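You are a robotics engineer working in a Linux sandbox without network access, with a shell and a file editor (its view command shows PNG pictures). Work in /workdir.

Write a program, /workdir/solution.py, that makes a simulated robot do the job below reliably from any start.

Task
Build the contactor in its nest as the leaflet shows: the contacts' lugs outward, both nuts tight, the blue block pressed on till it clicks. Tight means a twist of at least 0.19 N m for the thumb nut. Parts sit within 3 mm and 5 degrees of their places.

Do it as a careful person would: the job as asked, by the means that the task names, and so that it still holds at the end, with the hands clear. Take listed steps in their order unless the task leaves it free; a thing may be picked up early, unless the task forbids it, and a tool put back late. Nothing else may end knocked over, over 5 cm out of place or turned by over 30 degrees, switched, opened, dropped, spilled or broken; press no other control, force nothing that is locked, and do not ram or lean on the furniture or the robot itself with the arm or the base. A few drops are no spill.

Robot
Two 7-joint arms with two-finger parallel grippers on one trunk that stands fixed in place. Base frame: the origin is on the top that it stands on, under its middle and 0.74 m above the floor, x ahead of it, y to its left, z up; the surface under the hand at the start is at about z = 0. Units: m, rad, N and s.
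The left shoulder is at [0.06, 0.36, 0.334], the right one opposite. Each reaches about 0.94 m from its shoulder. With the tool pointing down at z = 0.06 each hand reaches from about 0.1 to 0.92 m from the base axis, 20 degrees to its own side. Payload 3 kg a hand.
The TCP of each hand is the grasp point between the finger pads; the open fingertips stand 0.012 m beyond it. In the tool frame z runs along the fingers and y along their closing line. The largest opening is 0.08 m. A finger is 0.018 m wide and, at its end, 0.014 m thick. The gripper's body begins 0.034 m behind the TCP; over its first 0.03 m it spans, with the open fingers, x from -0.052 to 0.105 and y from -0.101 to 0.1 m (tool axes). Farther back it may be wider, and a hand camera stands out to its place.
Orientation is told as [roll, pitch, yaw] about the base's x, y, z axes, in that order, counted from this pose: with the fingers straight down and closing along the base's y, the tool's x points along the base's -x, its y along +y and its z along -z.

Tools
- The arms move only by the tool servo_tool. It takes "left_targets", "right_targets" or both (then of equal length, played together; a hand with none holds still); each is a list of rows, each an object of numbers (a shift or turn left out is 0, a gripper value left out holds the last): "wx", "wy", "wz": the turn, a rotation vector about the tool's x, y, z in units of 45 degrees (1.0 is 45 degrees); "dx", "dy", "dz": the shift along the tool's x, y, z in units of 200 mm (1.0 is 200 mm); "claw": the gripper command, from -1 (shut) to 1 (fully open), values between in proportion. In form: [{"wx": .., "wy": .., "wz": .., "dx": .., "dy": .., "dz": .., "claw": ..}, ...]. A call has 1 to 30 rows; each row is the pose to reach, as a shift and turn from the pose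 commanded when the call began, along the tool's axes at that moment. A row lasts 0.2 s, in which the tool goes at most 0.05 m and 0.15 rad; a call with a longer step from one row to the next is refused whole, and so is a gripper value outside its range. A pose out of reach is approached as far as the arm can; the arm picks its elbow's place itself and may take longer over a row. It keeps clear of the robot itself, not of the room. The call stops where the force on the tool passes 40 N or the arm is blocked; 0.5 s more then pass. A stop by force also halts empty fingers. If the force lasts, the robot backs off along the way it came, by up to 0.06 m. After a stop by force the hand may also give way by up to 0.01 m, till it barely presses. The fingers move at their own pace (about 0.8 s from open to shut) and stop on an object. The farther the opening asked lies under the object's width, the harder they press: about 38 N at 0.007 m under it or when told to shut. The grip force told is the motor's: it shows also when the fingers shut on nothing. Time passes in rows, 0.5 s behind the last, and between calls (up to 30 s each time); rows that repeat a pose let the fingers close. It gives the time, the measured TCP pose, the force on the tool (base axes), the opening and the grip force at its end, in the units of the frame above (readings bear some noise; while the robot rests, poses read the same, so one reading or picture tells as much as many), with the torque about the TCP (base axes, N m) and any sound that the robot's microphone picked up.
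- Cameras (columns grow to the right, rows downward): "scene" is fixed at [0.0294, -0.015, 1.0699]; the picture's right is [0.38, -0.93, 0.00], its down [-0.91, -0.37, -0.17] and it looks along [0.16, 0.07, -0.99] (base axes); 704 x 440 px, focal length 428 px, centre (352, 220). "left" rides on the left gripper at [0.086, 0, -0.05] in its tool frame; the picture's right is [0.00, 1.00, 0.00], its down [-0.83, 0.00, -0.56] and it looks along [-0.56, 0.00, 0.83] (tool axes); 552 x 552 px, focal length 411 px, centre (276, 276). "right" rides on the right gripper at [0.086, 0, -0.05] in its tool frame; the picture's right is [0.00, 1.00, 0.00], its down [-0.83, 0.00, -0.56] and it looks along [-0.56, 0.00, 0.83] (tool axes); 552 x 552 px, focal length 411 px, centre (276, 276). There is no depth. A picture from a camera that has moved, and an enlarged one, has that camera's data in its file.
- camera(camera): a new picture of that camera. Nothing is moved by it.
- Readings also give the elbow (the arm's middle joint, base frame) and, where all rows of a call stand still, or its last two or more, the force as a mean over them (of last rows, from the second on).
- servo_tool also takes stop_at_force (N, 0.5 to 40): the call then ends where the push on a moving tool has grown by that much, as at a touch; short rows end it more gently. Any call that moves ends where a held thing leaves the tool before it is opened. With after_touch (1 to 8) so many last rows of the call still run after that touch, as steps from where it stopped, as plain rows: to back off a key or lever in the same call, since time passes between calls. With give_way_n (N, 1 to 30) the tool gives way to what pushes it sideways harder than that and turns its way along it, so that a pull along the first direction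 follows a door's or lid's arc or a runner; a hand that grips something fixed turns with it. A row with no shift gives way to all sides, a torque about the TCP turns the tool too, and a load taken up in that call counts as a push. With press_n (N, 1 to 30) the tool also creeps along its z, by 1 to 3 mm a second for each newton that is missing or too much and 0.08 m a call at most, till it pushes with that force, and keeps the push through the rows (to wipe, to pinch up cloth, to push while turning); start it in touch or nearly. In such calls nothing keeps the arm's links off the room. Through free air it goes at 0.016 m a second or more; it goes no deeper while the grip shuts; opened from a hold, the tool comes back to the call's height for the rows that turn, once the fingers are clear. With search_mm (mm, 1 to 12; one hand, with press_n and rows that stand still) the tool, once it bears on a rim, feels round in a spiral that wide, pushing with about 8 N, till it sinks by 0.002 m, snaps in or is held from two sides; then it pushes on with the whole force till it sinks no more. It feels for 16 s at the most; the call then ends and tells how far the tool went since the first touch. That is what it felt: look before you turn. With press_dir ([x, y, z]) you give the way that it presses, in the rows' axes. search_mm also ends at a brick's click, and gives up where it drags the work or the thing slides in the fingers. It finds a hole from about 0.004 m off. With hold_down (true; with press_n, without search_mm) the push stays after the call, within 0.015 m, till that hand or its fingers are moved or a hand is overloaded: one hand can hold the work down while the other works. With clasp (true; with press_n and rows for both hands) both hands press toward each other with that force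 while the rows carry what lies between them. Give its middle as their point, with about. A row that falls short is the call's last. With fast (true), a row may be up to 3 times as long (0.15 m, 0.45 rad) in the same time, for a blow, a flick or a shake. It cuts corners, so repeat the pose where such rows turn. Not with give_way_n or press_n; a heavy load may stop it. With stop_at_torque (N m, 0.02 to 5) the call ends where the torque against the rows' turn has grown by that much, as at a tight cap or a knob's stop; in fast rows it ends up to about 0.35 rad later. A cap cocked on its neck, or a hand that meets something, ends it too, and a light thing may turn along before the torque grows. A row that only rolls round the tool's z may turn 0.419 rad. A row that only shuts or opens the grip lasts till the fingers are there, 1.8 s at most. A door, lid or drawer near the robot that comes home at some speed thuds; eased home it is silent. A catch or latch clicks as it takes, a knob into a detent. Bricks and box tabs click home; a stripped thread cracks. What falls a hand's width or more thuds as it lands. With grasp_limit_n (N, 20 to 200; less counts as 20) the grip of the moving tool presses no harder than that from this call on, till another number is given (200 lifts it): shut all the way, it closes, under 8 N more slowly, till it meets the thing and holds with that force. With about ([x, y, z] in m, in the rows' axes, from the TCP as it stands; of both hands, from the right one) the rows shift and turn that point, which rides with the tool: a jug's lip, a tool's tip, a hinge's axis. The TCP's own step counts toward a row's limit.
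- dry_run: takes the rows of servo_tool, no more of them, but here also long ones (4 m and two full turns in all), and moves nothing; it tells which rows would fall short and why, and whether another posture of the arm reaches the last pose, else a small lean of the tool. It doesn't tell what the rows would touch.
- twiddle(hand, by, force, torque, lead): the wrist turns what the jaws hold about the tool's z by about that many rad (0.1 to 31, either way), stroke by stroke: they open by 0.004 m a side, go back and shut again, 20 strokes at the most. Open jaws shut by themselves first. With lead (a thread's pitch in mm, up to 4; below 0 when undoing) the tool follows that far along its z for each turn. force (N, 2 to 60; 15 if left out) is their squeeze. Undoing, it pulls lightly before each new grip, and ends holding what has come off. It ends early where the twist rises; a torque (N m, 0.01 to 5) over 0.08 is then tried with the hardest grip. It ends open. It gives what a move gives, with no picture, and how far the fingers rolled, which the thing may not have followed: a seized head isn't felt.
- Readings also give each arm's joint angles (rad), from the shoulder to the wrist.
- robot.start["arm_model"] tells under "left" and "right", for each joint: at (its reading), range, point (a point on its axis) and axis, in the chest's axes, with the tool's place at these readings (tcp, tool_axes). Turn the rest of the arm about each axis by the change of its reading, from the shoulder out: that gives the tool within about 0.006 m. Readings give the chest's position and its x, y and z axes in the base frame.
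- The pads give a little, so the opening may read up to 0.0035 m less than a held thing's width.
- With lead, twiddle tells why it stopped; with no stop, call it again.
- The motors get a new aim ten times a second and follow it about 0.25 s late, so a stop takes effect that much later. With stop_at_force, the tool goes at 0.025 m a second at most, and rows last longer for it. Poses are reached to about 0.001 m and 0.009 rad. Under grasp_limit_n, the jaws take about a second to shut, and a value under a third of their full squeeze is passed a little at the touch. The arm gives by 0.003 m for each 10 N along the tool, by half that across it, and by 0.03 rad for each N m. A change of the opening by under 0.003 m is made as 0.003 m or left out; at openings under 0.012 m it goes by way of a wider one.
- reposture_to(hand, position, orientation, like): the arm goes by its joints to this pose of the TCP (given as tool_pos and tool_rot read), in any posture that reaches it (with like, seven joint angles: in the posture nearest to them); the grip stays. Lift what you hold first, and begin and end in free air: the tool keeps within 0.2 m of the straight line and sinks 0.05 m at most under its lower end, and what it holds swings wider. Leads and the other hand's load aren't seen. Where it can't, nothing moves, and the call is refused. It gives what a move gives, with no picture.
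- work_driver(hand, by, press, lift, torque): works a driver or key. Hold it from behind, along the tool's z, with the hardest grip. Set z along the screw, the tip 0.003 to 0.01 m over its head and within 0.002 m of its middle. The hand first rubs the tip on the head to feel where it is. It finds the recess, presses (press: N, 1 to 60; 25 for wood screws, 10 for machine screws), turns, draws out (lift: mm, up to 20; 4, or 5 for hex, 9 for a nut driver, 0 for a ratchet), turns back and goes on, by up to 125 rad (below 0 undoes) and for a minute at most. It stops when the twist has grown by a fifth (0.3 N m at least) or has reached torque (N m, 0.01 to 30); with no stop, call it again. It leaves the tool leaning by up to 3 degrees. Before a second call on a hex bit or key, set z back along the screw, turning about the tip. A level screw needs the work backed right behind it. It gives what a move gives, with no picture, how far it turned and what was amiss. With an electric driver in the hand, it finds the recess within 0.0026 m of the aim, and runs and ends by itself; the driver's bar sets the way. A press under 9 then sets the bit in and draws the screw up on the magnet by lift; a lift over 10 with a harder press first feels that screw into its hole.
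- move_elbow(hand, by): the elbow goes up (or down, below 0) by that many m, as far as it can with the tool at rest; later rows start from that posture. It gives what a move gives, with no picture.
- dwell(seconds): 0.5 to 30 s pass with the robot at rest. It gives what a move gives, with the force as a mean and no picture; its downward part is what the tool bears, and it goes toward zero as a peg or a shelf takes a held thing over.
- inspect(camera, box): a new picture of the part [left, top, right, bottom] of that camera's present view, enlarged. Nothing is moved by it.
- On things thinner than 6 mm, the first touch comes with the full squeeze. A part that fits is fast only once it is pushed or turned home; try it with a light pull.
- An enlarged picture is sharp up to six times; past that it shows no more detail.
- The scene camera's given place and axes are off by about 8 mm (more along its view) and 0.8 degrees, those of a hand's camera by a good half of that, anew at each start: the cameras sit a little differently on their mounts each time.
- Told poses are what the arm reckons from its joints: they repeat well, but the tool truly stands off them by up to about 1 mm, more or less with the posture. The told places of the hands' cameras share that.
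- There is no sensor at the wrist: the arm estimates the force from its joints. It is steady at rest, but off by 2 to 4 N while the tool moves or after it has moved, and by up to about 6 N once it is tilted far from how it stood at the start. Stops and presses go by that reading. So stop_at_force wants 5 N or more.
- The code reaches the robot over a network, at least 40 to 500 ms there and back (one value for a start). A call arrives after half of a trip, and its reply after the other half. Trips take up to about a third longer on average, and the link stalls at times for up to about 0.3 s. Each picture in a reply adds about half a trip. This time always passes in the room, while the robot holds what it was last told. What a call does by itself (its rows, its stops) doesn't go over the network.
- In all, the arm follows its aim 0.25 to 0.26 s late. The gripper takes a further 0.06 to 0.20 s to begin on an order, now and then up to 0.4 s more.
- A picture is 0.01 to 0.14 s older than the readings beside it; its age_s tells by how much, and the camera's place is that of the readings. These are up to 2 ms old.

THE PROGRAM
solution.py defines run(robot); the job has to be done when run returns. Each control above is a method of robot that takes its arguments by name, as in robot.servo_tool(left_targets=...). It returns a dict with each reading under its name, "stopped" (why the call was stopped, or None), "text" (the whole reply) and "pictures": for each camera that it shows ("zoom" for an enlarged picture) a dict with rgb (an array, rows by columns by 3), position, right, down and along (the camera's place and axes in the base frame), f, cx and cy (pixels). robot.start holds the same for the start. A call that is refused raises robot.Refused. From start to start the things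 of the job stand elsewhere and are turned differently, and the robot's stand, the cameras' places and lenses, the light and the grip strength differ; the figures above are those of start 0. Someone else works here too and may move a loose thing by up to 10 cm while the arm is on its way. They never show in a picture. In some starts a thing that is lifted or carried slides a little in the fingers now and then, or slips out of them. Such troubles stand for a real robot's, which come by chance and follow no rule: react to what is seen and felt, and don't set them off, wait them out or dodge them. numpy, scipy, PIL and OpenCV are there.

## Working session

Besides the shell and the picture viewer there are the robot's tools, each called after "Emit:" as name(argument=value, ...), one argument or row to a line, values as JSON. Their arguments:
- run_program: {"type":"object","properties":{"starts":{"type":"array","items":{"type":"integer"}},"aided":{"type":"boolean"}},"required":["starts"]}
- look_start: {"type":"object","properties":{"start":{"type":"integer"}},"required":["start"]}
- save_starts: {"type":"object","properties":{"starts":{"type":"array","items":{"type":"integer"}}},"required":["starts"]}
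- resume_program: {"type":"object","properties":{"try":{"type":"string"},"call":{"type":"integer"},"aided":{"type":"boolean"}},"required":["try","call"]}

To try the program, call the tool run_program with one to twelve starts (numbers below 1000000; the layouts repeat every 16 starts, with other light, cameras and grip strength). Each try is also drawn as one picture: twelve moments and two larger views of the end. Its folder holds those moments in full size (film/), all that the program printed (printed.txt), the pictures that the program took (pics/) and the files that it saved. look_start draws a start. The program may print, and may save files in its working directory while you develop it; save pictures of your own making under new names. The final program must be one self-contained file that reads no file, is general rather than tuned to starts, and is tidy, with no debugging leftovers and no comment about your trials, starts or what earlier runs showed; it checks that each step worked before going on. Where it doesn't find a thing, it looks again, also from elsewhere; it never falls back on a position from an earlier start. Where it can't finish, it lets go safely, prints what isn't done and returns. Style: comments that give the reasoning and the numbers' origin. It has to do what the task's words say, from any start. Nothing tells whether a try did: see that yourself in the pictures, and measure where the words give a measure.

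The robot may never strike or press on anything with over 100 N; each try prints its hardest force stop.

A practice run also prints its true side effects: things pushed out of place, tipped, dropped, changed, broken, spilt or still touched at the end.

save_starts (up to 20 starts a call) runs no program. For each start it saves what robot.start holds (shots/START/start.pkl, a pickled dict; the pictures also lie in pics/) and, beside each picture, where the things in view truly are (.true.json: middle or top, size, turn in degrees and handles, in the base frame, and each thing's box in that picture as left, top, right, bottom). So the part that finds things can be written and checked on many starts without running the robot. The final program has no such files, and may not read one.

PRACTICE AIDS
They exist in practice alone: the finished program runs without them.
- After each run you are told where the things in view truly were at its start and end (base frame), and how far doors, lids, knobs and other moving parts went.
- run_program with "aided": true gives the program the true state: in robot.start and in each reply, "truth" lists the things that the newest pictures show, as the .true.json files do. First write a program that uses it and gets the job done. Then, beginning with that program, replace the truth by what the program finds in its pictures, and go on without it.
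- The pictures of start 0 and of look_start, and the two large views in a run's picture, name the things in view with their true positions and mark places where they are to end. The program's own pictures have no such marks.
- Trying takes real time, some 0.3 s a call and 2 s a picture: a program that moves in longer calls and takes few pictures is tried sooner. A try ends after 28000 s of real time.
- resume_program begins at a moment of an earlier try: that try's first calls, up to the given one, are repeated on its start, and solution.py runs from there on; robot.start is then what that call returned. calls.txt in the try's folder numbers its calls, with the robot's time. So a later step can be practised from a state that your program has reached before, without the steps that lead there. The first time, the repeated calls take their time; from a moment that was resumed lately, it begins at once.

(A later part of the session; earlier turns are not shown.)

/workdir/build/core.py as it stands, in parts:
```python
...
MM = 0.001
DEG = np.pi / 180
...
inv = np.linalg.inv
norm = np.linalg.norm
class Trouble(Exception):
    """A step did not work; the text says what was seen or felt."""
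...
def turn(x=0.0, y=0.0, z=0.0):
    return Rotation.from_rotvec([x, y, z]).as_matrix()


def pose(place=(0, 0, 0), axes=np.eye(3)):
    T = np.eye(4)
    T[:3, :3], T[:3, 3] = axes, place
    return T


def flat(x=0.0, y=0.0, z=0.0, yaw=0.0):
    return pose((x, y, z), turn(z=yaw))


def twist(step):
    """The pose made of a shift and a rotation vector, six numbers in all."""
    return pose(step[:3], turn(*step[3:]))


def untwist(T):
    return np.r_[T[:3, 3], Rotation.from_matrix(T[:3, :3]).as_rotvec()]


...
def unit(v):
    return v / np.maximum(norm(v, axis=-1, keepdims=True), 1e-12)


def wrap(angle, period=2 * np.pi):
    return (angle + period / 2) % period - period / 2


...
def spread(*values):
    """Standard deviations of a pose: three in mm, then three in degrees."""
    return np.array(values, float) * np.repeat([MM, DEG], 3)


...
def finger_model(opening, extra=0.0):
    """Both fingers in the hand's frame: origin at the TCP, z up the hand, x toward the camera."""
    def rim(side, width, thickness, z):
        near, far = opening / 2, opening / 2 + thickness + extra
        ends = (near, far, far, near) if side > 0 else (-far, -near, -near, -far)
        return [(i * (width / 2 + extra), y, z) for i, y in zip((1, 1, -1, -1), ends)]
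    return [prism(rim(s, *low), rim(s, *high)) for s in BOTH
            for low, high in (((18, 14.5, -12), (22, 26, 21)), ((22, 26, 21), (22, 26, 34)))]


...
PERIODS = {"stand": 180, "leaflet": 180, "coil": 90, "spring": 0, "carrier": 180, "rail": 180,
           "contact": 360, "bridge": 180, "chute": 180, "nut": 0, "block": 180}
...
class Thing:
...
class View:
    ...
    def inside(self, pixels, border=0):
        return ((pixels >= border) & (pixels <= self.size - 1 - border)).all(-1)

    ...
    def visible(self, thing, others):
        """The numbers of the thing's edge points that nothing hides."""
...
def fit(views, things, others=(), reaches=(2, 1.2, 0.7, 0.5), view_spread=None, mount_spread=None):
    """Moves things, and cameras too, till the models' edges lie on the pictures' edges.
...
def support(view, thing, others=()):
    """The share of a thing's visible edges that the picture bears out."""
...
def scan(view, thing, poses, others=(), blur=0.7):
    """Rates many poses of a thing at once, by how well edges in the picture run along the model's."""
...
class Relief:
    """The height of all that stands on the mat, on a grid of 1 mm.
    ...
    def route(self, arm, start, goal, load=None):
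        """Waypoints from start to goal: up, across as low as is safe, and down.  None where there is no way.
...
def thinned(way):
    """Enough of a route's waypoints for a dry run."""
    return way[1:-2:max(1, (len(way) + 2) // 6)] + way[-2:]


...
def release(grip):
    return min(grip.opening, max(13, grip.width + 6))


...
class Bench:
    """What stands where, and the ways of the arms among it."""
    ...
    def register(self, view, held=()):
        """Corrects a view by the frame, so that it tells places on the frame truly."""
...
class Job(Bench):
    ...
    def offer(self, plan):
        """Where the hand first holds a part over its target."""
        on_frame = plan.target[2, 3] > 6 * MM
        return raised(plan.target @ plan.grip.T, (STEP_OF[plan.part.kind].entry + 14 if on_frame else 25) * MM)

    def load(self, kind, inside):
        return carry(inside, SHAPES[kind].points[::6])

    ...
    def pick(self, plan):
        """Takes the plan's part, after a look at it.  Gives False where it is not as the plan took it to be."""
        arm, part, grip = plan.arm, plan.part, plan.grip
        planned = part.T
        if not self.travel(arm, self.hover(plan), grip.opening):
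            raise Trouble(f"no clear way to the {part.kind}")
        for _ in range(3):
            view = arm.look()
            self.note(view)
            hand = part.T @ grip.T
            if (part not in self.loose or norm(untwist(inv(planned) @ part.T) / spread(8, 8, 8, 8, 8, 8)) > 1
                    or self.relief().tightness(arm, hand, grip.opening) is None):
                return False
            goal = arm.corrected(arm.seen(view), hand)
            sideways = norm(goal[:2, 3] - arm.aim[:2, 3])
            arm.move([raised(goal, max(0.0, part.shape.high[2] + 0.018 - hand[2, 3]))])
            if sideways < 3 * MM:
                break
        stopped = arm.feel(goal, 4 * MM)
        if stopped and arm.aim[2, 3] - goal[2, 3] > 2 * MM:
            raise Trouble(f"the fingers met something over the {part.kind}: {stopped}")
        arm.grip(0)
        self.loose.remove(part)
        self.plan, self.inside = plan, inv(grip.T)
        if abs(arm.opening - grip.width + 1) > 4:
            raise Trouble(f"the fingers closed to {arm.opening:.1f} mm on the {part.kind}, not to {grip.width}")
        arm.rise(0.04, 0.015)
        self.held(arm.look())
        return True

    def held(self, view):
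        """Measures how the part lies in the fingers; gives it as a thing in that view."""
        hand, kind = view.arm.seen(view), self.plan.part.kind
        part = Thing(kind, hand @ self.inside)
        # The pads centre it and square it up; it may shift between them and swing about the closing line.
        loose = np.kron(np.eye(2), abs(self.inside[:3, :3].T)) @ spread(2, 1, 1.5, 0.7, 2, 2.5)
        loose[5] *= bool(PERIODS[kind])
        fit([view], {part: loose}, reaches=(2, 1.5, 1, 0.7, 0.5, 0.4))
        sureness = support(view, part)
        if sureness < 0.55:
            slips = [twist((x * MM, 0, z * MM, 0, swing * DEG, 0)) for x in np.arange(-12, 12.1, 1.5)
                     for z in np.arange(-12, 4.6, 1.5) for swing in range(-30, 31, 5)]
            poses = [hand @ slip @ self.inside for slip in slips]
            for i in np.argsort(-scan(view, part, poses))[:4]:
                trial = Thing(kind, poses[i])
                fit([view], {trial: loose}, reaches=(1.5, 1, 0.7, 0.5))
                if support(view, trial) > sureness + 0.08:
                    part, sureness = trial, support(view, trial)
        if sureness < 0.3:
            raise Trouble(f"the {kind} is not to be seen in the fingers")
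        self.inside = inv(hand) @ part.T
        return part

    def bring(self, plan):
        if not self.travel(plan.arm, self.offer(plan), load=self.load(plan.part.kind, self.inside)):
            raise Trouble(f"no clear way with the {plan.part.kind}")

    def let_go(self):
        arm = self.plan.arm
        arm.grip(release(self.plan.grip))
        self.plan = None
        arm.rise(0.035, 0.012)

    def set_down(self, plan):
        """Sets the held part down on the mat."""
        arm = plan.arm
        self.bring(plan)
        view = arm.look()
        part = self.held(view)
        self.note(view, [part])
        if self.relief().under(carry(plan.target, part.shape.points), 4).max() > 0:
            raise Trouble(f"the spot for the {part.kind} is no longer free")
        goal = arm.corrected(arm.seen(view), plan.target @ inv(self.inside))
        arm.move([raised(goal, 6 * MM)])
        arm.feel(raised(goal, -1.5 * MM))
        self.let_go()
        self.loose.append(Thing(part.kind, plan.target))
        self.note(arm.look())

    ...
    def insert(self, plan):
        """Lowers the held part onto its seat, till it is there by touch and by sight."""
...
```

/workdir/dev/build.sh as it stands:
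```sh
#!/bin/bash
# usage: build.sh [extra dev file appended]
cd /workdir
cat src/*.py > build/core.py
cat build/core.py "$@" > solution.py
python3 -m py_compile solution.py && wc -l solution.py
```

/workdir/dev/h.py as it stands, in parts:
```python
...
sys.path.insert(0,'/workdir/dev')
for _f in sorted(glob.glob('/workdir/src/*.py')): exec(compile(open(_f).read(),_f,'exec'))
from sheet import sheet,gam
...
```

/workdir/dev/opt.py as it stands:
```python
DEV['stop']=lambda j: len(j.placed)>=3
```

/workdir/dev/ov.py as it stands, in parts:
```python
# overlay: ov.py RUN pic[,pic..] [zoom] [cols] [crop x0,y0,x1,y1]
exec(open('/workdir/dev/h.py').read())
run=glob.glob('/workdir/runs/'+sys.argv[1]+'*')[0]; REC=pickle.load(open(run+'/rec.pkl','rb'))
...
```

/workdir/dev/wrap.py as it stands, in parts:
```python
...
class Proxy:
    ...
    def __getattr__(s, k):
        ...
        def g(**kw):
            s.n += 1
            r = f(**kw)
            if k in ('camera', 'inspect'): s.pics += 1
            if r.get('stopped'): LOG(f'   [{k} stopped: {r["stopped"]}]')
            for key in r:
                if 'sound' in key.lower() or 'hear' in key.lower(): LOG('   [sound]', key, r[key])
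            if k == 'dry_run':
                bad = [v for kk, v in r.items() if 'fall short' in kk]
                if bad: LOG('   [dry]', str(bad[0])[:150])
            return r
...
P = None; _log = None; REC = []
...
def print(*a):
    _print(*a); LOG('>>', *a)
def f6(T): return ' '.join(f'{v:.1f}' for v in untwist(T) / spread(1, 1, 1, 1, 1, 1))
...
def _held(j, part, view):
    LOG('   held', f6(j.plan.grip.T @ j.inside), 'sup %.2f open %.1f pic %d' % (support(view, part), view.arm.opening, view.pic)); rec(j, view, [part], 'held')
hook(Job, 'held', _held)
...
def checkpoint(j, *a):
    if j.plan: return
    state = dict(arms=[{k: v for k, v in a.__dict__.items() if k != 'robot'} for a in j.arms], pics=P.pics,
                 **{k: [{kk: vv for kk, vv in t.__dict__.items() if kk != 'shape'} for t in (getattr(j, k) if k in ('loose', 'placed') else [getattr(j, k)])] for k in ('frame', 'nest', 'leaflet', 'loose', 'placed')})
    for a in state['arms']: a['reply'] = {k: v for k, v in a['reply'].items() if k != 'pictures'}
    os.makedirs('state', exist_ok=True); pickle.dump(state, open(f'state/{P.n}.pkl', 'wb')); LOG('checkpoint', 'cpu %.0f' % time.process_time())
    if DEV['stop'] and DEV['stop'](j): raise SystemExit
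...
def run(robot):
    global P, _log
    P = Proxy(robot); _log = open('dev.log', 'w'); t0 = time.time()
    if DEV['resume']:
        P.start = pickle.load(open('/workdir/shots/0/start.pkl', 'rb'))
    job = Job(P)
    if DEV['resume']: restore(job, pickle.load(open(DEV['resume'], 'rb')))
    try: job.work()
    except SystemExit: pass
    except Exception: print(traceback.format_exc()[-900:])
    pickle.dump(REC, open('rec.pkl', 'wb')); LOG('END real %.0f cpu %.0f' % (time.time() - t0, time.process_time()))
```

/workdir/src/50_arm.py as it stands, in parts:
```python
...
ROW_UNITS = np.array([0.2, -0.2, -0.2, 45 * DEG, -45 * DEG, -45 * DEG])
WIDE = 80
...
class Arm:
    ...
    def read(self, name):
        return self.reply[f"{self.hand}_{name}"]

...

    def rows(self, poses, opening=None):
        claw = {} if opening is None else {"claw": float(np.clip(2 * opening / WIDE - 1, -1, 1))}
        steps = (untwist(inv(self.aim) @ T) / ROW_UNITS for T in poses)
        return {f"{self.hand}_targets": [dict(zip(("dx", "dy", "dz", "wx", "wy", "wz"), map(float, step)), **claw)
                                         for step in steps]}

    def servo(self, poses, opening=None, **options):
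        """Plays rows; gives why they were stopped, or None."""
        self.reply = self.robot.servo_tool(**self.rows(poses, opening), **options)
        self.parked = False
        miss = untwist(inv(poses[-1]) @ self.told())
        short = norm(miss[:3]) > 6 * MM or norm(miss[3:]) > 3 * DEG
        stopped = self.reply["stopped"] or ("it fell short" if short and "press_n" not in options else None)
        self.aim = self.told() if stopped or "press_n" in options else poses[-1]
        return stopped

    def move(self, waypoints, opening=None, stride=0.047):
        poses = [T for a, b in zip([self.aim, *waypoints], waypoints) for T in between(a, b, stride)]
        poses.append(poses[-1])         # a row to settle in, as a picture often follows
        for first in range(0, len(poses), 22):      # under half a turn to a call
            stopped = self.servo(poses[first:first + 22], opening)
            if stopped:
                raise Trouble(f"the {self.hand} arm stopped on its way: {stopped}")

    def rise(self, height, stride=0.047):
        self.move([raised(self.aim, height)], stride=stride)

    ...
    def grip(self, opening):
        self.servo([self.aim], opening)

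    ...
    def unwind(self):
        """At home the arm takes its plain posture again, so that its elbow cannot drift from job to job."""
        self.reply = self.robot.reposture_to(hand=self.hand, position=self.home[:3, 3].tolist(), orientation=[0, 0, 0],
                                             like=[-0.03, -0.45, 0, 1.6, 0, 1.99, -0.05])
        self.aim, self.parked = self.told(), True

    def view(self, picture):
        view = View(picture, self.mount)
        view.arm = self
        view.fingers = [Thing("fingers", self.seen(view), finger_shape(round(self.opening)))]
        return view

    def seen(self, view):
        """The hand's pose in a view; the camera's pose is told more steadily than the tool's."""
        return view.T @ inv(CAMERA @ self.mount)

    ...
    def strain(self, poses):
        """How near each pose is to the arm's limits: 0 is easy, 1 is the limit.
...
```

View /workdir/view/a.png

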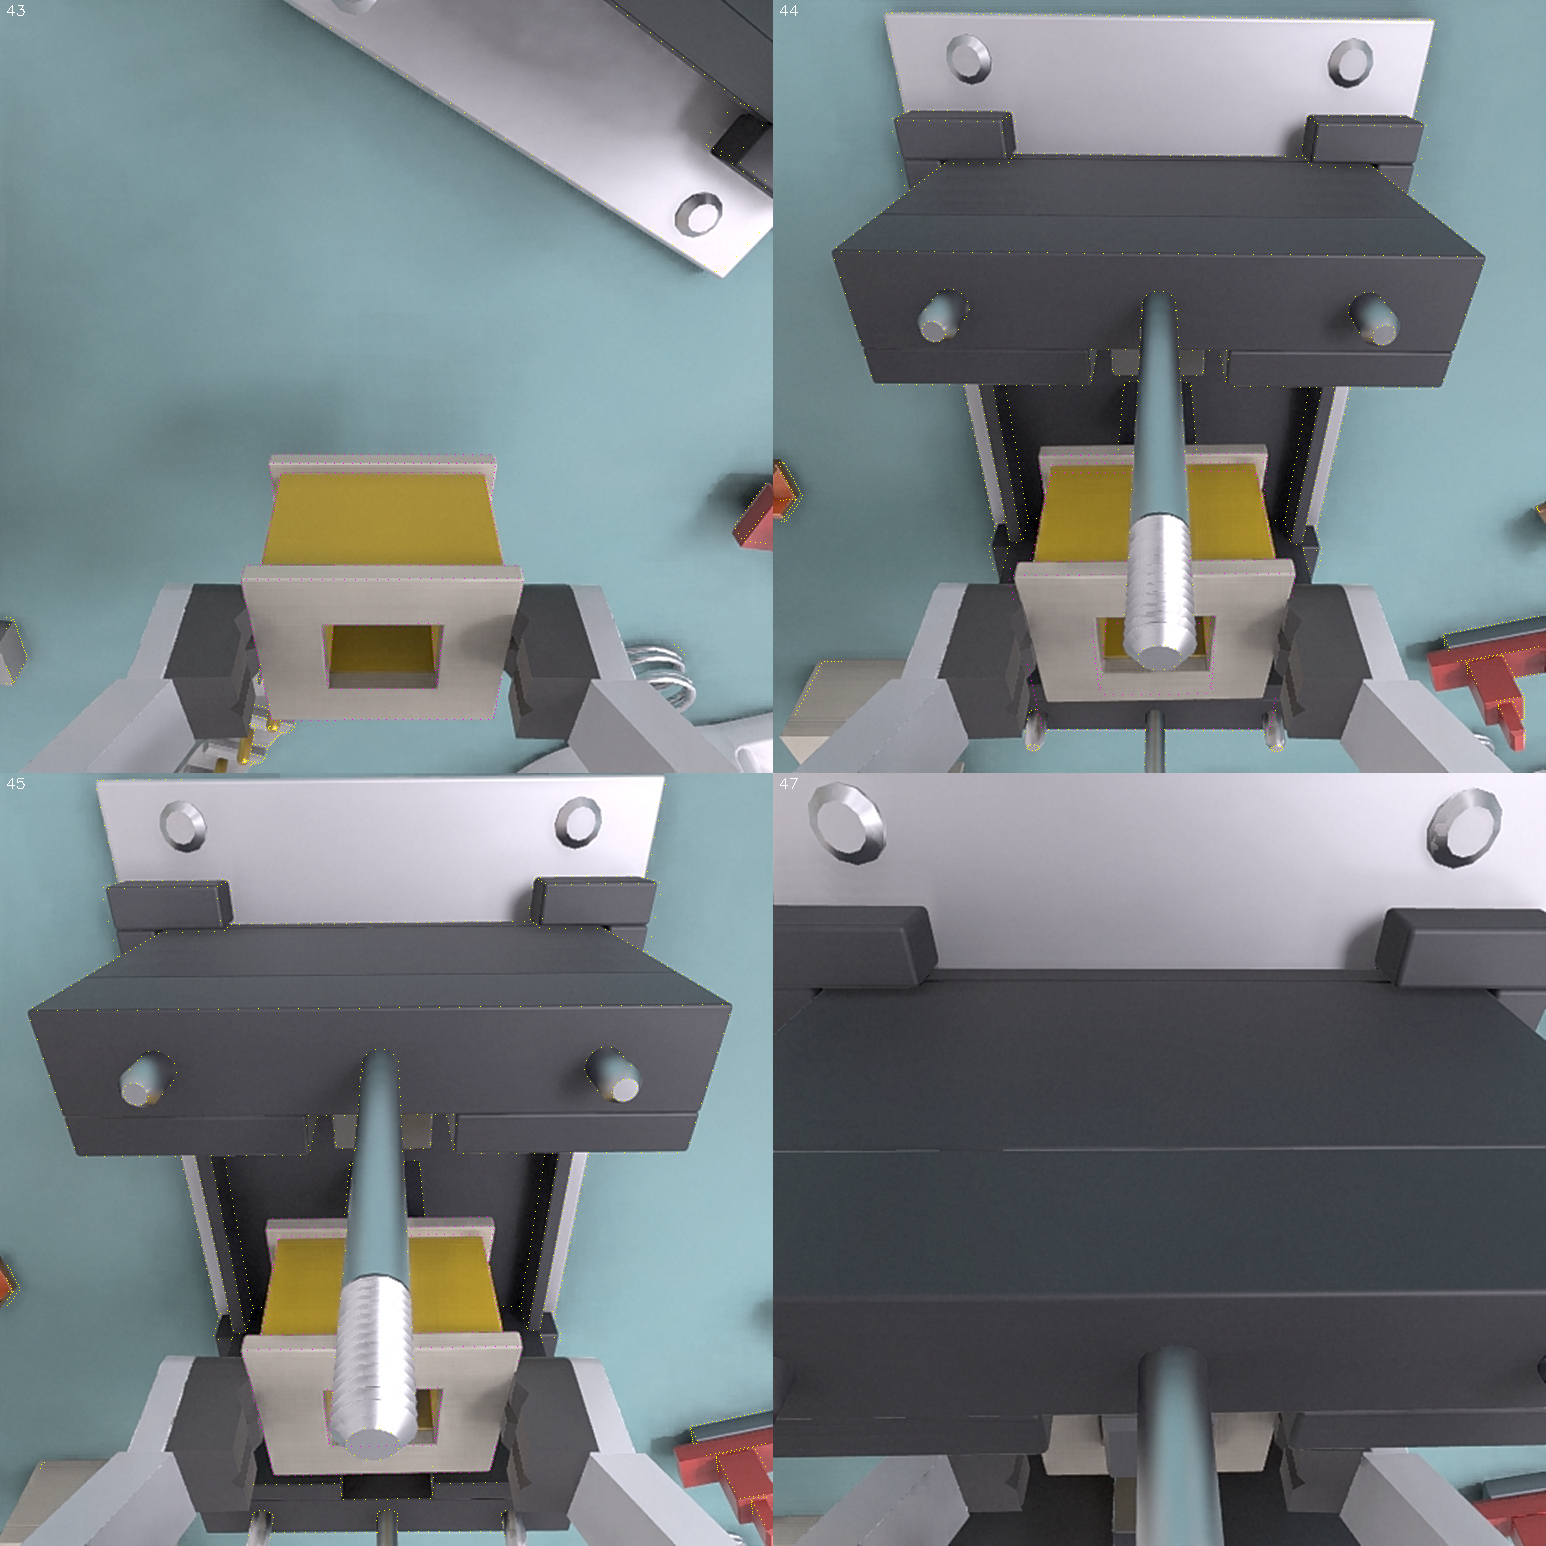

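```bash
cd /workdir; cat > dev/ed.py <<'E'
import glob
def sub(old,new,count=1):
    hits=[f for f in sorted(glob.glob('/workdir/src/*.py'))+['/workdir/dev/wrap.py'] if old in open(f).read()]
    assert len(hits)==1,(len(hits),old[:80])
    s=open(hits[0]).read(); assert count==0 or s.count(old)==count,(s.count(old),old[:80])
    open(hits[0],'w').write(s.replace(old,new))
def block(start,end,new):
    "replaces from start up to (not including) end"
    hits=[f for f in sorted(glob.glob('/workdir/src/*.py'))+['/workdir/dev/wrap.py'] if start in open(f).read()]
    assert len(hits)==1,(len(hits),start)
    s=open(hits[0]).read(); assert s.count(start)==1,start; i=s.index(start); j=s.index(end,i+len(start)) if end else len(s)
    open(hits[0],'w').write(s[:i]+new+s[j:])
E
python3 - <<'E'
import sys; sys.path.insert(0,'/workdir/dev')
from ed import *
block('    def rows(self','    def servo','''    def steps(self, poses):
        """Shifts and turns from the present aim; a turn counts on past half a circle, as the robot takes it."""
        steps = [np.zeros(6)]
        for T in poses:
            step = untwist(inv(self.aim) @ T)
            other = np.r_[step[:3], step[3:] - 2 * np.pi * unit(step[3:])]
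            steps.append(min(step, other, key=lambda choice: norm(choice - steps[-1])))
        return np.array(steps)

    def rows(self, poses, opening=None):
        claw = {} if opening is None else {"claw": float(np.clip(2 * opening / WIDE - 1, -1, 1))}
        return {f"{self.hand}_targets": [dict(zip(("dx", "dy", "dz", "wx", "wy", "wz"), step.tolist()), **claw)
                                         for step in self.steps(poses)[1:] / ROW_UNITS]}

''')
block('        for first in range(0, len(poses), 22)','    def rise','''        while poses:
            fitting = norm(np.diff(self.steps(poses[:30])[:, 3:], axis=0), axis=1) < 0.149
            count = int(np.cumprod(fitting).sum())
            stopped, poses = self.servo(poses[:count], opening), poses[count:]
            if stopped:
                raise Trouble(f"the {self.hand} arm stopped on its way: {stopped}")

''')
block('    def held(self, view)','    def bring','''    def held(self, view):
        """Measures how the part lies in the fingers; gives it as a thing in that view."""
        hand, kind, others = view.arm.seen(view), self.plan.part.kind, self.assembly
        part = Thing(kind, hand @ self.inside)
        if len(view.visible(part, others)) < 0.4 * len(view.visible(part, ())):
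            return part
        # Once the pads have squared it up, it can only slide between them and swing about the closing line.
        free = spread(1.5, 0.2, 1.5, 0.2, 2, 0.4) if self.sureness else spread(2, 1, 1.5, 0.7, 2, 2.5)
        free = np.kron(np.eye(2), abs(self.inside[:3, :3].T)) @ free
        free[5] *= bool(PERIODS[kind])
        fit([view], {part: free}, others, (1.5, 1, 0.7, 0.5, 0.4))
        sureness = support(view, part, others)
        if sureness < (self.sureness or 0.9) - 0.1:
            slips = [twist((x * MM, 0, z * MM, 0, swing * DEG, 0)) for x in np.arange(-12, 12.1, 1.5)
                     for z in np.arange(-13.5, 4.6, 1.5) for swing in range(-32, 33, 4)]
            poses = [hand @ slip @ self.inside for slip in slips]
            for i in np.argsort(-scan(view, part, poses, others))[:6]:
                trial = Thing(kind, poses[i])
                fit([view], {trial: free}, others, (1.5, 1, 0.7, 0.5, 0.4))
                if support(view, trial, others) > sureness + 0.05:
                    part, sureness = trial, support(view, trial, others)
        if sureness < 0.35:
            raise Trouble(f"the {kind} is not to be seen in the fingers")
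        self.inside, self.sureness = inv(hand) @ part.T, self.sureness or sureness
        return part

''')
sub("self.plan, self.inside = plan, inv(grip.T)","self.plan, self.inside, self.sureness = plan, inv(grip.T), None")
sub("""in the hand's frame

    # -- planning""","""in the hand's frame
        self.sureness = None    # how well the first picture bore that pose out

    # -- planning""")
sub('''        part = self.held(view)
        self.register(view, [part])
''','''        self.register(view, [Thing(plan.part.kind, plan.arm.seen(view) @ self.inside)])
        self.held(view)
''')
sub('''        arm.grip(release(self.plan.grip))
        self.plan = None
        arm.rise(0.035, 0.012)''','''        arm.grip(release(self.plan.grip))
        height, self.plan = self.offer(self.plan)[2, 3] + 0.015 - arm.aim[2, 3], None
        arm.rise(height, 0.015)''')
sub("f6(j.plan.grip.T @ j.inside), 'sup %.2f open %.1f pic %d' % (support(view, part),","f6(j.inside @ j.plan.grip.T), 'sup %.2f open %.1f pic %d' % (support(view, part, j.assembly),")
sub("stopped: {r[\"stopped\"]}]","stopped: {r[\"stopped\"][:90]}]")
sub("traceback.format_exc()[-900:]","''.join(l for l in traceback.format_exc().splitlines(True)[-14:] if '~~' not in l and 'f(self' not in l and ', in g' not in l)")
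sub("pics=P.pics,\n","\n")
E
echo "DEV['resume']='/workdir/runs/011_start7/state/128.pkl'" > dev/opt.py; dev/build.sh dev/wrap.py dev/opt.py
```

```text
1536 solution.py
```

Emit:
resume_program(
  try="011_start7",
  call=128,
  aided=true,
)

```text
start 7: the program ran to its end; ended at 201 s after 33 calls; force stops 0; side effects: none; picture: runs/012_start7/film.png
truly, at the start (base frame, m): magnet coil middle [0.29, 0.213, 0.014], turned 29.0 degrees; return spring middle [0.144, 0.272, 0.007], turned 133.0 degrees; contact carrier middle [0.138, 0.17, 0.02], turned 20.0 degrees; contact bridge middle [0.191, -0.173, 0.006], turned 18.0 degrees; contact bridge middle [0.459, -0.131, 0.006], turned -51.0 degrees; contact bridge middle [0.444, 0.089, 0.006], turned 93.0 degrees; terminal rail middle [0.262, 0.373, 0.011], turned -90.0 degrees; fixed contact middle [0.201, -0.01, 0.01], turned -168.0 degrees; fixed contact middle [0.507, -0.352, 0.01], turned -89.0 degrees; fixed contact middle [0.445, 0.017, 0.01], turned -165.0 degrees; terminal rail middle [0.416, 0.394, 0.011], turned -160.0 degrees; fixed contact middle [0.387, -0.165, 0.01], turned 0.0 degrees; fixed contact middle [0.384, 0.069, 0.01], turned 1.0 degrees; fixed contact middle [0.15, 0.097, 0.01], turned 130.0 degrees; arc chute middle [0.439, 0.185, 0.02], turned -78.0 degrees; thumb nut middle [0.213, -0.102, 0.007], turned -96.0 degrees
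truly, at the end (base frame, m): magnet coil middle [0.301, 0.05, 0.026], turned 0.0 degrees; return spring middle [0.144, 0.272, 0.007], turned 133.0 degrees; contact carrier middle [0.138, 0.17, 0.02], turned 20.0 degrees; contact bridge middle [0.191, -0.173, 0.006], turned 18.0 degrees; contact bridge middle [0.459, -0.131, 0.006], turned -51.0 degrees; contact bridge middle [0.444, 0.089, 0.006], turned 93.0 degrees; terminal rail middle [0.262, 0.373, 0.011], turned -90.0 degrees; fixed contact middle [0.13, 0.04, 0.01], turned -155.0 degrees; terminal rail middle [0.416, 0.394, 0.011], turned -160.0 degrees; fixed contact middle [0.387, -0.165, 0.01], turned 0.0 degrees; fixed contact middle [0.15, 0.097, 0.01], turned 130.0 degrees; arc chute middle [0.421, 0.261, 0.02], turned -90.0 degrees; auxiliary block middle [0.232, -0.335, 0.013], turned 68.0 degrees; magnet frame middle [0.3, 0.05, 0.063], turned -90.0 degrees; leaflet middle [0.609, -0.027, 0.133], turned -87.0 degrees
coil sits [ 0.6 -0.7  0.7  0.2 -0.   0.2] 0.92
Traceback (most recent call last):
  File "solution.py", line 1532, in run
    try: job.work()
  File "solution.py", line 1444, in work
    self.advance(step)
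  File "solution.py", line 1421, in advance
    raise Trouble(f"no {step.kind} can be taken from where it lies")
<run_path>.Trouble: no spring can be taken from where it lies
```

```bash
cd /workdir; cat runs/012*/dev.log | cut -c1-400
```

```text
   0 checkpoint cpu 1
   1 PICK coil right (291,212,-0) 29d w 42 hand (294,206,34) -61d -> (-0,-0,12) -90d drop 0.0
  11    held 0.2 -0.6 0.0 0.3 0.3 -0.3 sup 0.91 open 41.6 pic 5
  14    held -0.2 -0.6 -1.5 0.3 -2.7 -0.3 sup 0.90 open 41.5 pic 6
  14       off 0.6 -4.5 45.5 -3.0 -0.3 0.1 frame sup 0.80 F [0.5, 1.0, -1.9]
  16    held -0.2 -0.6 -1.5 0.3 -2.7 -0.3 sup 0.87 open 41.5 pic 7
  16       off 0.3 0.6 42.0 0.1 0.3 0.2 frame sup 0.78 F [0.2, 0.1, -1.4]
  18    held -0.2 -0.6 -1.5 0.3 -2.7 -0.3 sup 0.86 open 41.5 pic 8
  18       off -0.7 0.9 36.3 0.0 -0.2 0.2 frame sup 0.80 F [1.4, 1.2, -1.6]
  20    held -0.2 -0.6 -1.5 0.3 -2.7 -0.3 sup 0.88 open 41.5 pic 9
  20       off -0.0 -0.3 36.8 -0.0 -0.2 0.1 frame sup 0.83 F [1.4, 1.4, -1.1]
  21    [servo_tool stopped: stopped in row 24 (right hand): the force on the tool changed by as much as was asked; the]
  22    held -0.2 -0.6 -1.5 0.3 -2.7 -0.3 sup 0.86 open 41.5 pic 10
  22       off 0.5 -0.3 -0.0 -0.1 -0.2 0.2 frame sup 0.81 F [-0.5, 1.0, 0.9]
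  25 >> coil sits [ 0.6 -0.7  0.7  0.2 -0.   0.2] 0.92
  25 checkpoint cpu 2
  26    [dry] row 5, 6, 7 (row 5: the arm would meet the other arm; short by 0.024 m and 0.052 rad; no clear posture reaches the last pose from here; it does with t
  27    [dry] row 5, 6, 7 (row 5: the arm would meet the other arm; short by 0.011 m and 0.035 rad; no clear posture reaches the last pose from here; it does with t
  28    [dry] row 8, 9 (row 8: the arm would meet the other arm; short by 0.287 m and 0.0 rad; no clear posture reaches the last pose from here; it does with the to
  29    [dry] row 5, 6, 7 (row 5: the arm would meet the other arm; short by 0.024 m and 0.052 rad; no clear posture reaches the last pose from here; it does with t
  30    [dry] row 5, 6, 7 (row 5: the arm would meet the other arm; short by 0.011 m and 0.035 rad; no clear posture reaches the last pose from here; it does with t
  31    [dry] row 7, 8 (row 7: the arm would meet the other arm; short by 0.266 m and 0.0 rad; no clear posture reaches the last pose from here)
  32    [dry] row 7, 8 (row 7: the arm would meet the other arm; short by 0.266 m and 0.0 rad; no clear posture reaches the last pose from here; it does with the to
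  33    [dry] row 7, 8 (row 7: the arm would meet the other arm; short by 0.231 m and 0.0 rad; no clear posture reaches the last pose from here; it does with the to
  33 >> Traceback (most recent call last):
  File "solution.py", line 1532, in run
    try: job.work()
  File "solution.py", line 1444, in work
    self.advance(step)
  File "solution.py", line 1421, in advance
    raise Trouble(f"no {step.kind} can be taken from where it lies")
<run_path>.Trouble: no spring can be taken from where it lies

  33 END real 31 cpu 2
```

```bash
cd /workdir; python3 - <<'E'
import json,numpy as np
rows=[]
for s in range(16):
    for t in json.load(open(f'shots/{s}/pics/000_scene.true.json'))['things']:
        c=np.array(t['centre'][:2])
        for nm,b in (('L',(0.06,0.36)),('R',(0.06,-0.36)),('P',(0,0))):
            d=c-b; r=np.hypot(*d); az=np.degrees(np.arctan2(d[1],d[0]))
            o=np.hypot(*(c-(0.06,-b[1])))
            if r<(0.2 if nm!='P' else 0.125) or (nm!='P' and r<0.3 and o>0.77): rows.append((round(r,3),s,nm,t['name'][-8:],round(az),round((t['yaw']-az)%180),round(o,2)))
for r in sorted(rows): print(*r,end=' | ')
E
```

```text
0.088 12 P t bridge -83 70 0.1 | 0.116 12 P humb nut -4 96 0.06 | 0.117 8 P t bridge -51 154 0.09 | 0.117 14 P t bridge 6 155 0.06 | 0.118 11 P  contact 17 59 0.06 | 0.121 8 L  carrier -3 124 0.72 | 0.122 7 L n spring -46 179 0.64 | 0.122 13 P  contact -25 134 0.07 | 0.123 15 P t bridge 22 22 0.07 | 0.124 0 P humb nut -39 139 0.09 | 0.124 3 P  carrier -13 97 0.07 | 0.132 5 R n spring 70 15 0.6 | 0.132 14 L n spring 3 178 0.74 | 0.136 11 L nal rail -83 89 0.59 | 0.139 4 R  contact 19 33 0.69 | 0.149 6 L net coil -103 10 0.58 | 0.152 9 R  contact -31 14 0.81 | 0.152 13 R  contact 49 44 0.61 | 0.153 8 R t bridge 55 151 0.6 | 0.154 1 R  contact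 -17 88 0.78 | 0.154 2 L  carrier -72 172 0.58 | 0.158 15 L nal rail -48 154 0.61 | 0.159 2 R t bridge 36 47 0.64 | 0.164 3 R t bridge -17 118 0.78 | 0.165 0 R  contact 43 16 0.62 | 0.165 4 R humb nut 81 11 0.56 | 0.166 11 R t bridge 28 29 0.66 | 0.168 4 L nal rail 21 128 0.8 | 0.168 5 R t bridge 4 26 0.73 | 0.168 10 R ry block 2 142 0.73 | 0.168 12 L net coil -6 176 0.72 | 0.169 2 L nal rail -9 119 0.71 | 0.175 13 L  carrier -78 165 0.55 | 0.177 9 L nal rail -64 151 0.57 | 0.181 10 L nal rail -23 140 0.67 | 0.182 3 R t bridge 35 83 0.63 | 0.182 6 R t bridge 12 7 0.7 | 0.187 4 L nal rail -92 9 0.53 | 0.19 13 R  contact -23 41 0.81 | 0.19 14 L net coil -73 85 0.54 | 0.191 9 R t bridge 38 163 0.62 | 0.192 9 R humb nut 11 71 0.71 | 0.196 2 R  contact -5 107 0.76 | 0.197 2 R  contact 51 0 0.58 | 0.198 0 L  carrier 25 107 0.82 | 0.198 0 L nal rail -85 176 0.52 | 0.215 1 L nal rail 12 173 0.79 | 0.215 11 R humb nut -24 137 0.83 | 0.226 5 R humb nut -41 148 0.89 | 0.243 10 R humb nut -4 166 0.78 | 0.249 14 L nal rail 30 4 0.87 | 0.258 12 L  carrier 39 123 0.91 | 0.265 5 R t bridge -25 98 0.87 | 0.266 14 L nal rail 3 1 0.78 | 0.273 15 L nal rail 38 108 0.91 | 0.296 9 R ry block -13 28 0.84 | 
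```

```bash
cd /workdir; cat > dev/e6.py <<'E'

import re, pickle
def run(robot):
    b=Bench(robot)
    for arm in b.arms:
        arm.rise(max(0.0, 0.4 - arm.aim[2, 3])); arm.unwind()
    arm=b.arms[1]; out={}; rel=Relief([])
    arm.move([flat(0.42,-0.1,0.45,np.pi)])
    for name,base,azs in (('other',(0.06,0.36),(-50,0)),('own',(0.06,-0.36),(0,50)),('post',(0,0),(-83,0))):
        for az in azs:
            u=np.array([np.cos(az*DEG),np.sin(az*DEG),0])
            for z in (0.018,0.065):
                for yr in range(0,360,30):
                    for lean in ((25,0,-15,-30,-45,-60) if name!='post' else (25,0,-30)):
                        R=turn(z=(az+yr)*DEG)@turn(y=lean*DEG)
                        far=pose(np.r_[base,z]+(0.34 if name=='own' else 0.25)*u,R)
                        way=rel.route(arm,arm.aim,far)
                        if way is None or arm.strain([far])[0]>1.1: out[name,az,z,yr,lean]=(None,'route'); continue
                        rows=thinned(way)+[pose(np.r_[base,z]+0.04*u,R)]
                        t=robot.dry_run(**arm.rows(rows)).get('right hand would fall short','')
                        m=re.match(r'row (\d+)[^(]*\(row \d+: ([^;]*); short by ([\d.]+) m and ([\d.]+)',t)
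                        if not t: out[name,az,z,yr,lean]=(0.04,'')
                        elif m and int(m[1])==len(rows): out[name,az,z,yr,lean]=(0.04+float(m[3]),m[2],float(m[4]))
                        else: out[name,az,z,yr,lean]=(None,t)
    pickle.dump(out,open('out.pkl','wb'))
E
dev/build.sh dev/e6.py
```

```text
1475 solution.py
```

Emit:
run_program(
  starts=[7],
  aided=true,
)

```text
start 7: the program ran to its end; ended at 135 s after 574 calls; force stops 0; side effects: none; picture: runs/013_start7/film.png
truly, at the start (base frame, m): magnet coil middle [0.29, 0.213, 0.014], turned 29.0 degrees; return spring middle [0.144, 0.272, 0.007], turned 133.0 degrees; contact carrier middle [0.138, 0.17, 0.02], turned 20.0 degrees; contact bridge middle [0.191, -0.173, 0.006], turned 18.0 degrees; contact bridge middle [0.459, -0.131, 0.006], turned -51.0 degrees; contact bridge middle [0.444, 0.089, 0.006], turned 93.0 degrees; terminal rail middle [0.262, 0.373, 0.011], turned -90.0 degrees; fixed contact middle [0.201, -0.01, 0.01], turned -168.0 degrees; fixed contact middle [0.507, -0.352, 0.01], turned -89.0 degrees; fixed contact middle [0.445, 0.017, 0.01], turned -165.0 degrees; terminal rail middle [0.416, 0.394, 0.011], turned -160.0 degrees; fixed contact middle [0.387, -0.165, 0.01], turned 0.0 degrees; fixed contact middle [0.384, 0.069, 0.01], turned 1.0 degrees; fixed contact middle [0.15, 0.097, 0.01], turned 130.0 degrees; arc chute middle [0.439, 0.185, 0.02], turned -78.0 degrees; thumb nut middle [0.213, -0.102, 0.007], turned -96.0 degrees
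truly, at the end (base frame, m): magnet coil middle [0.29, 0.213, 0.014], turned 29.0 degrees; return spring middle [0.144, 0.272, 0.007], turned 133.0 degrees; contact carrier middle [0.138, 0.17, 0.02], turned 20.0 degrees; contact bridge middle [0.191, -0.173, 0.006], turned 18.0 degrees; contact bridge middle [0.459, -0.131, 0.006], turned -51.0 degrees; contact bridge middle [0.444, 0.089, 0.006], turned 93.0 degrees; terminal rail middle [0.262, 0.373, 0.011], turned -90.0 degrees; fixed contact middle [0.201, -0.01, 0.01], turned -168.0 degrees; fixed contact middle [0.507, -0.352, 0.01], turned -89.0 degrees; fixed contact middle [0.445, 0.017, 0.01], turned -165.0 degrees; terminal rail middle [0.416, 0.394, 0.011], turned -160.0 degrees; fixed contact middle [0.387, -0.165, 0.01], turned 0.0 degrees; fixed contact middle [0.384, 0.069, 0.01], turned 1.0 degrees; fixed contact middle [0.15, 0.097, 0.01], turned 130.0 degrees; arc chute middle [0.439, 0.185, 0.02], turned -78.0 degrees; thumb nut middle [0.213, -0.102, 0.007], turned -96.0 degrees
```

```bash
cd /workdir; cat > dev/tab.py <<'E'
import pickle,sys,glob
o=pickle.load(open(glob.glob('runs/'+sys.argv[1]+'*/out.pkl')[0],'rb'))
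for name,az in dict.fromkeys(k[:2] for k in o):
    print(name,az,'  yaw 0..330 (camera dir from outward); low/hover')
    for lean in dict.fromkeys(k[4] for k in o if k[:2]==(name,az)):
        def f(v): return '-' if v[0] is None else f'{v[0]*1e3:.0f}'+('j' if 'joint' in v[1] else '')+('!' if len(v)>2 and v[2]>0.03 else '')
        print(f'{lean:4d}',' '.join('/'.join(f(o[name,az,z,yr,lean]) for z in (0.018,0.065)) for yr in range(0,360,30)))
E
python3 dev/tab.py 013
```

```text
other -50   yaw 0..330 (camera dir from outward); low/hover
  25 134/134 138/138 174/174 205/205 216/216 213/208 -/- -/- 219/215 205/205 173/173 138/138
   0 158/158 158/158 195/195 207/207 195/195 196/196 -/- 195/195 194/194 209/209 192/192 158/158
 -15 186/217 194/217 209/209 205/205 182/182 -/- 194/190 182/179 182/182 207/207 207/205 179/183
 -30 -/- -/- 219/219 205/205 169/169 -/- 166/129 162/137 170/170 205/205 224/221 213/229
 -45 -/- -/- 224/224 203/203 158/159 140/- 138/112 140/138 159/159 204/203 233/233 -/-
 -60 -/- -/- 226/- -/- -/- 116/137 111/112 116/138 148/159 202/202 238/238 -/-
other 0   yaw 0..330 (camera dir from outward); low/hover
  25 132/132 -/- -/- -/- -/- -/250 232/232 208/208 216/212 204/204 175/174 136/136
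   0 156/165 157/163 190/190 204/204 -/- 190/190 212/212 196/196 188/188 207/207 192/192 154/165
 -15 183/175 188/174 207/205 204/204 -/- 177/174 191/187 -/178 -/- -/- 217/212 205/205
 -30 -/- 219/211 217/217 203/203 171/171 158/136 -/131 -/- -/- -/- -/- -/-
 -45 -/- -/- 224/224 -/- 161/161 137/137 -/- -/- -/- -/- -/- -/-
 -60 -/- -/- 226/- -/200 152/158 115/137 -/- -/- -/- -/- -/- -/-
own 0   yaw 0..330 (camera dir from outward); low/hover
  25 169j/198 186j/205j -/- 204/229j 214/214 209/260 231/270 199j/228j 216/236 202/240j 168j/195j 152j/170j
   0 155/277j 159/292j 212j/241j 204/241j 190/241j 196/241j 212j/241j 190/241j 193/241j 206/241j 188/242j 156/242j
 -15 186/230 -/- 208/238j 203/249j 183j/217j 184/205 190/200j 176j/207 185/221 205/239j 203/210 178/198j
 -30 253/290 221/- 215/248j 202/230j 166j/176j 166j/148j 165j/147 159/160 171/183 204/232j 220/218 213/240j
 -45 -/- 244/249 220/246j 199/199j 151/156j 137/132 136/121j 136/138 160/160j 201/201 231/246j 253/280j
 -60 -/- 270/258 223/223 196/196 143/156 113/132 109/112 115/137 150/158 200/200 238/238 285/298j
own 50   yaw 0..330 (camera dir from outward); low/hover
  25 168j/201j 175/208j -/- 206/229j 264j/217 232/260 234/276 210/228j 218/244j 206/240j 177j/196j 152j/169j
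   0 158/277j 158/293j 213j/242j 206/242j 195/242j 195/242j 216/242j 195/242j 193/242j 210/242j 194/242j 158/242j
 -15 187/236 -/- 210/240j 206/238j 184j/220j 184/202j 210/198j 193/206j 181/220j 207/237j 207/207 179/206
 -30 254/291 222/- 219/219 206/229j 174/176j 165j/146j 166/142j 163/146j 177/175j 205/220j 224/221 218j/252
 -45 -/- 253/249 225/245j 203/203 159/159 140/138 139/120j 140/138 158/177 203/207 233/245j 252j/280j
 -60 -/- 280/266 228/228 201/201 149/159 116/138 111/112 116/138 147/159 201/201 238/238 292/303j
post -83   yaw 0..330 (camera dir from outward); low/hover
  25 -/- -/- -/- -/- -/- -/- -/- -/- -/- -/- -/- -/-
   0 -/- -/- -/- -/- -/- -/- -/- -/- -/- -/- -/- -/-
 -30 -/- -/- -/- -/- -/- -/- -/- -/- -/- -/- -/- -/-
post 0   yaw 0..330 (camera dir from outward); low/hover
  25 62/49 69/56 102/85 145/123 -/- 205/186 183/162 133/90 149/127 144/123 102/85 69/50
   0 87/70 86/66 112/95 136/119 -/- 93/54 144/121 93/54 112/94 137/119 111/93 86/68
 -30 157/146 133/119 154/131 -/- 100/85 69/53 77/66 69/53 100/86 145/123 154/129 124/98
```

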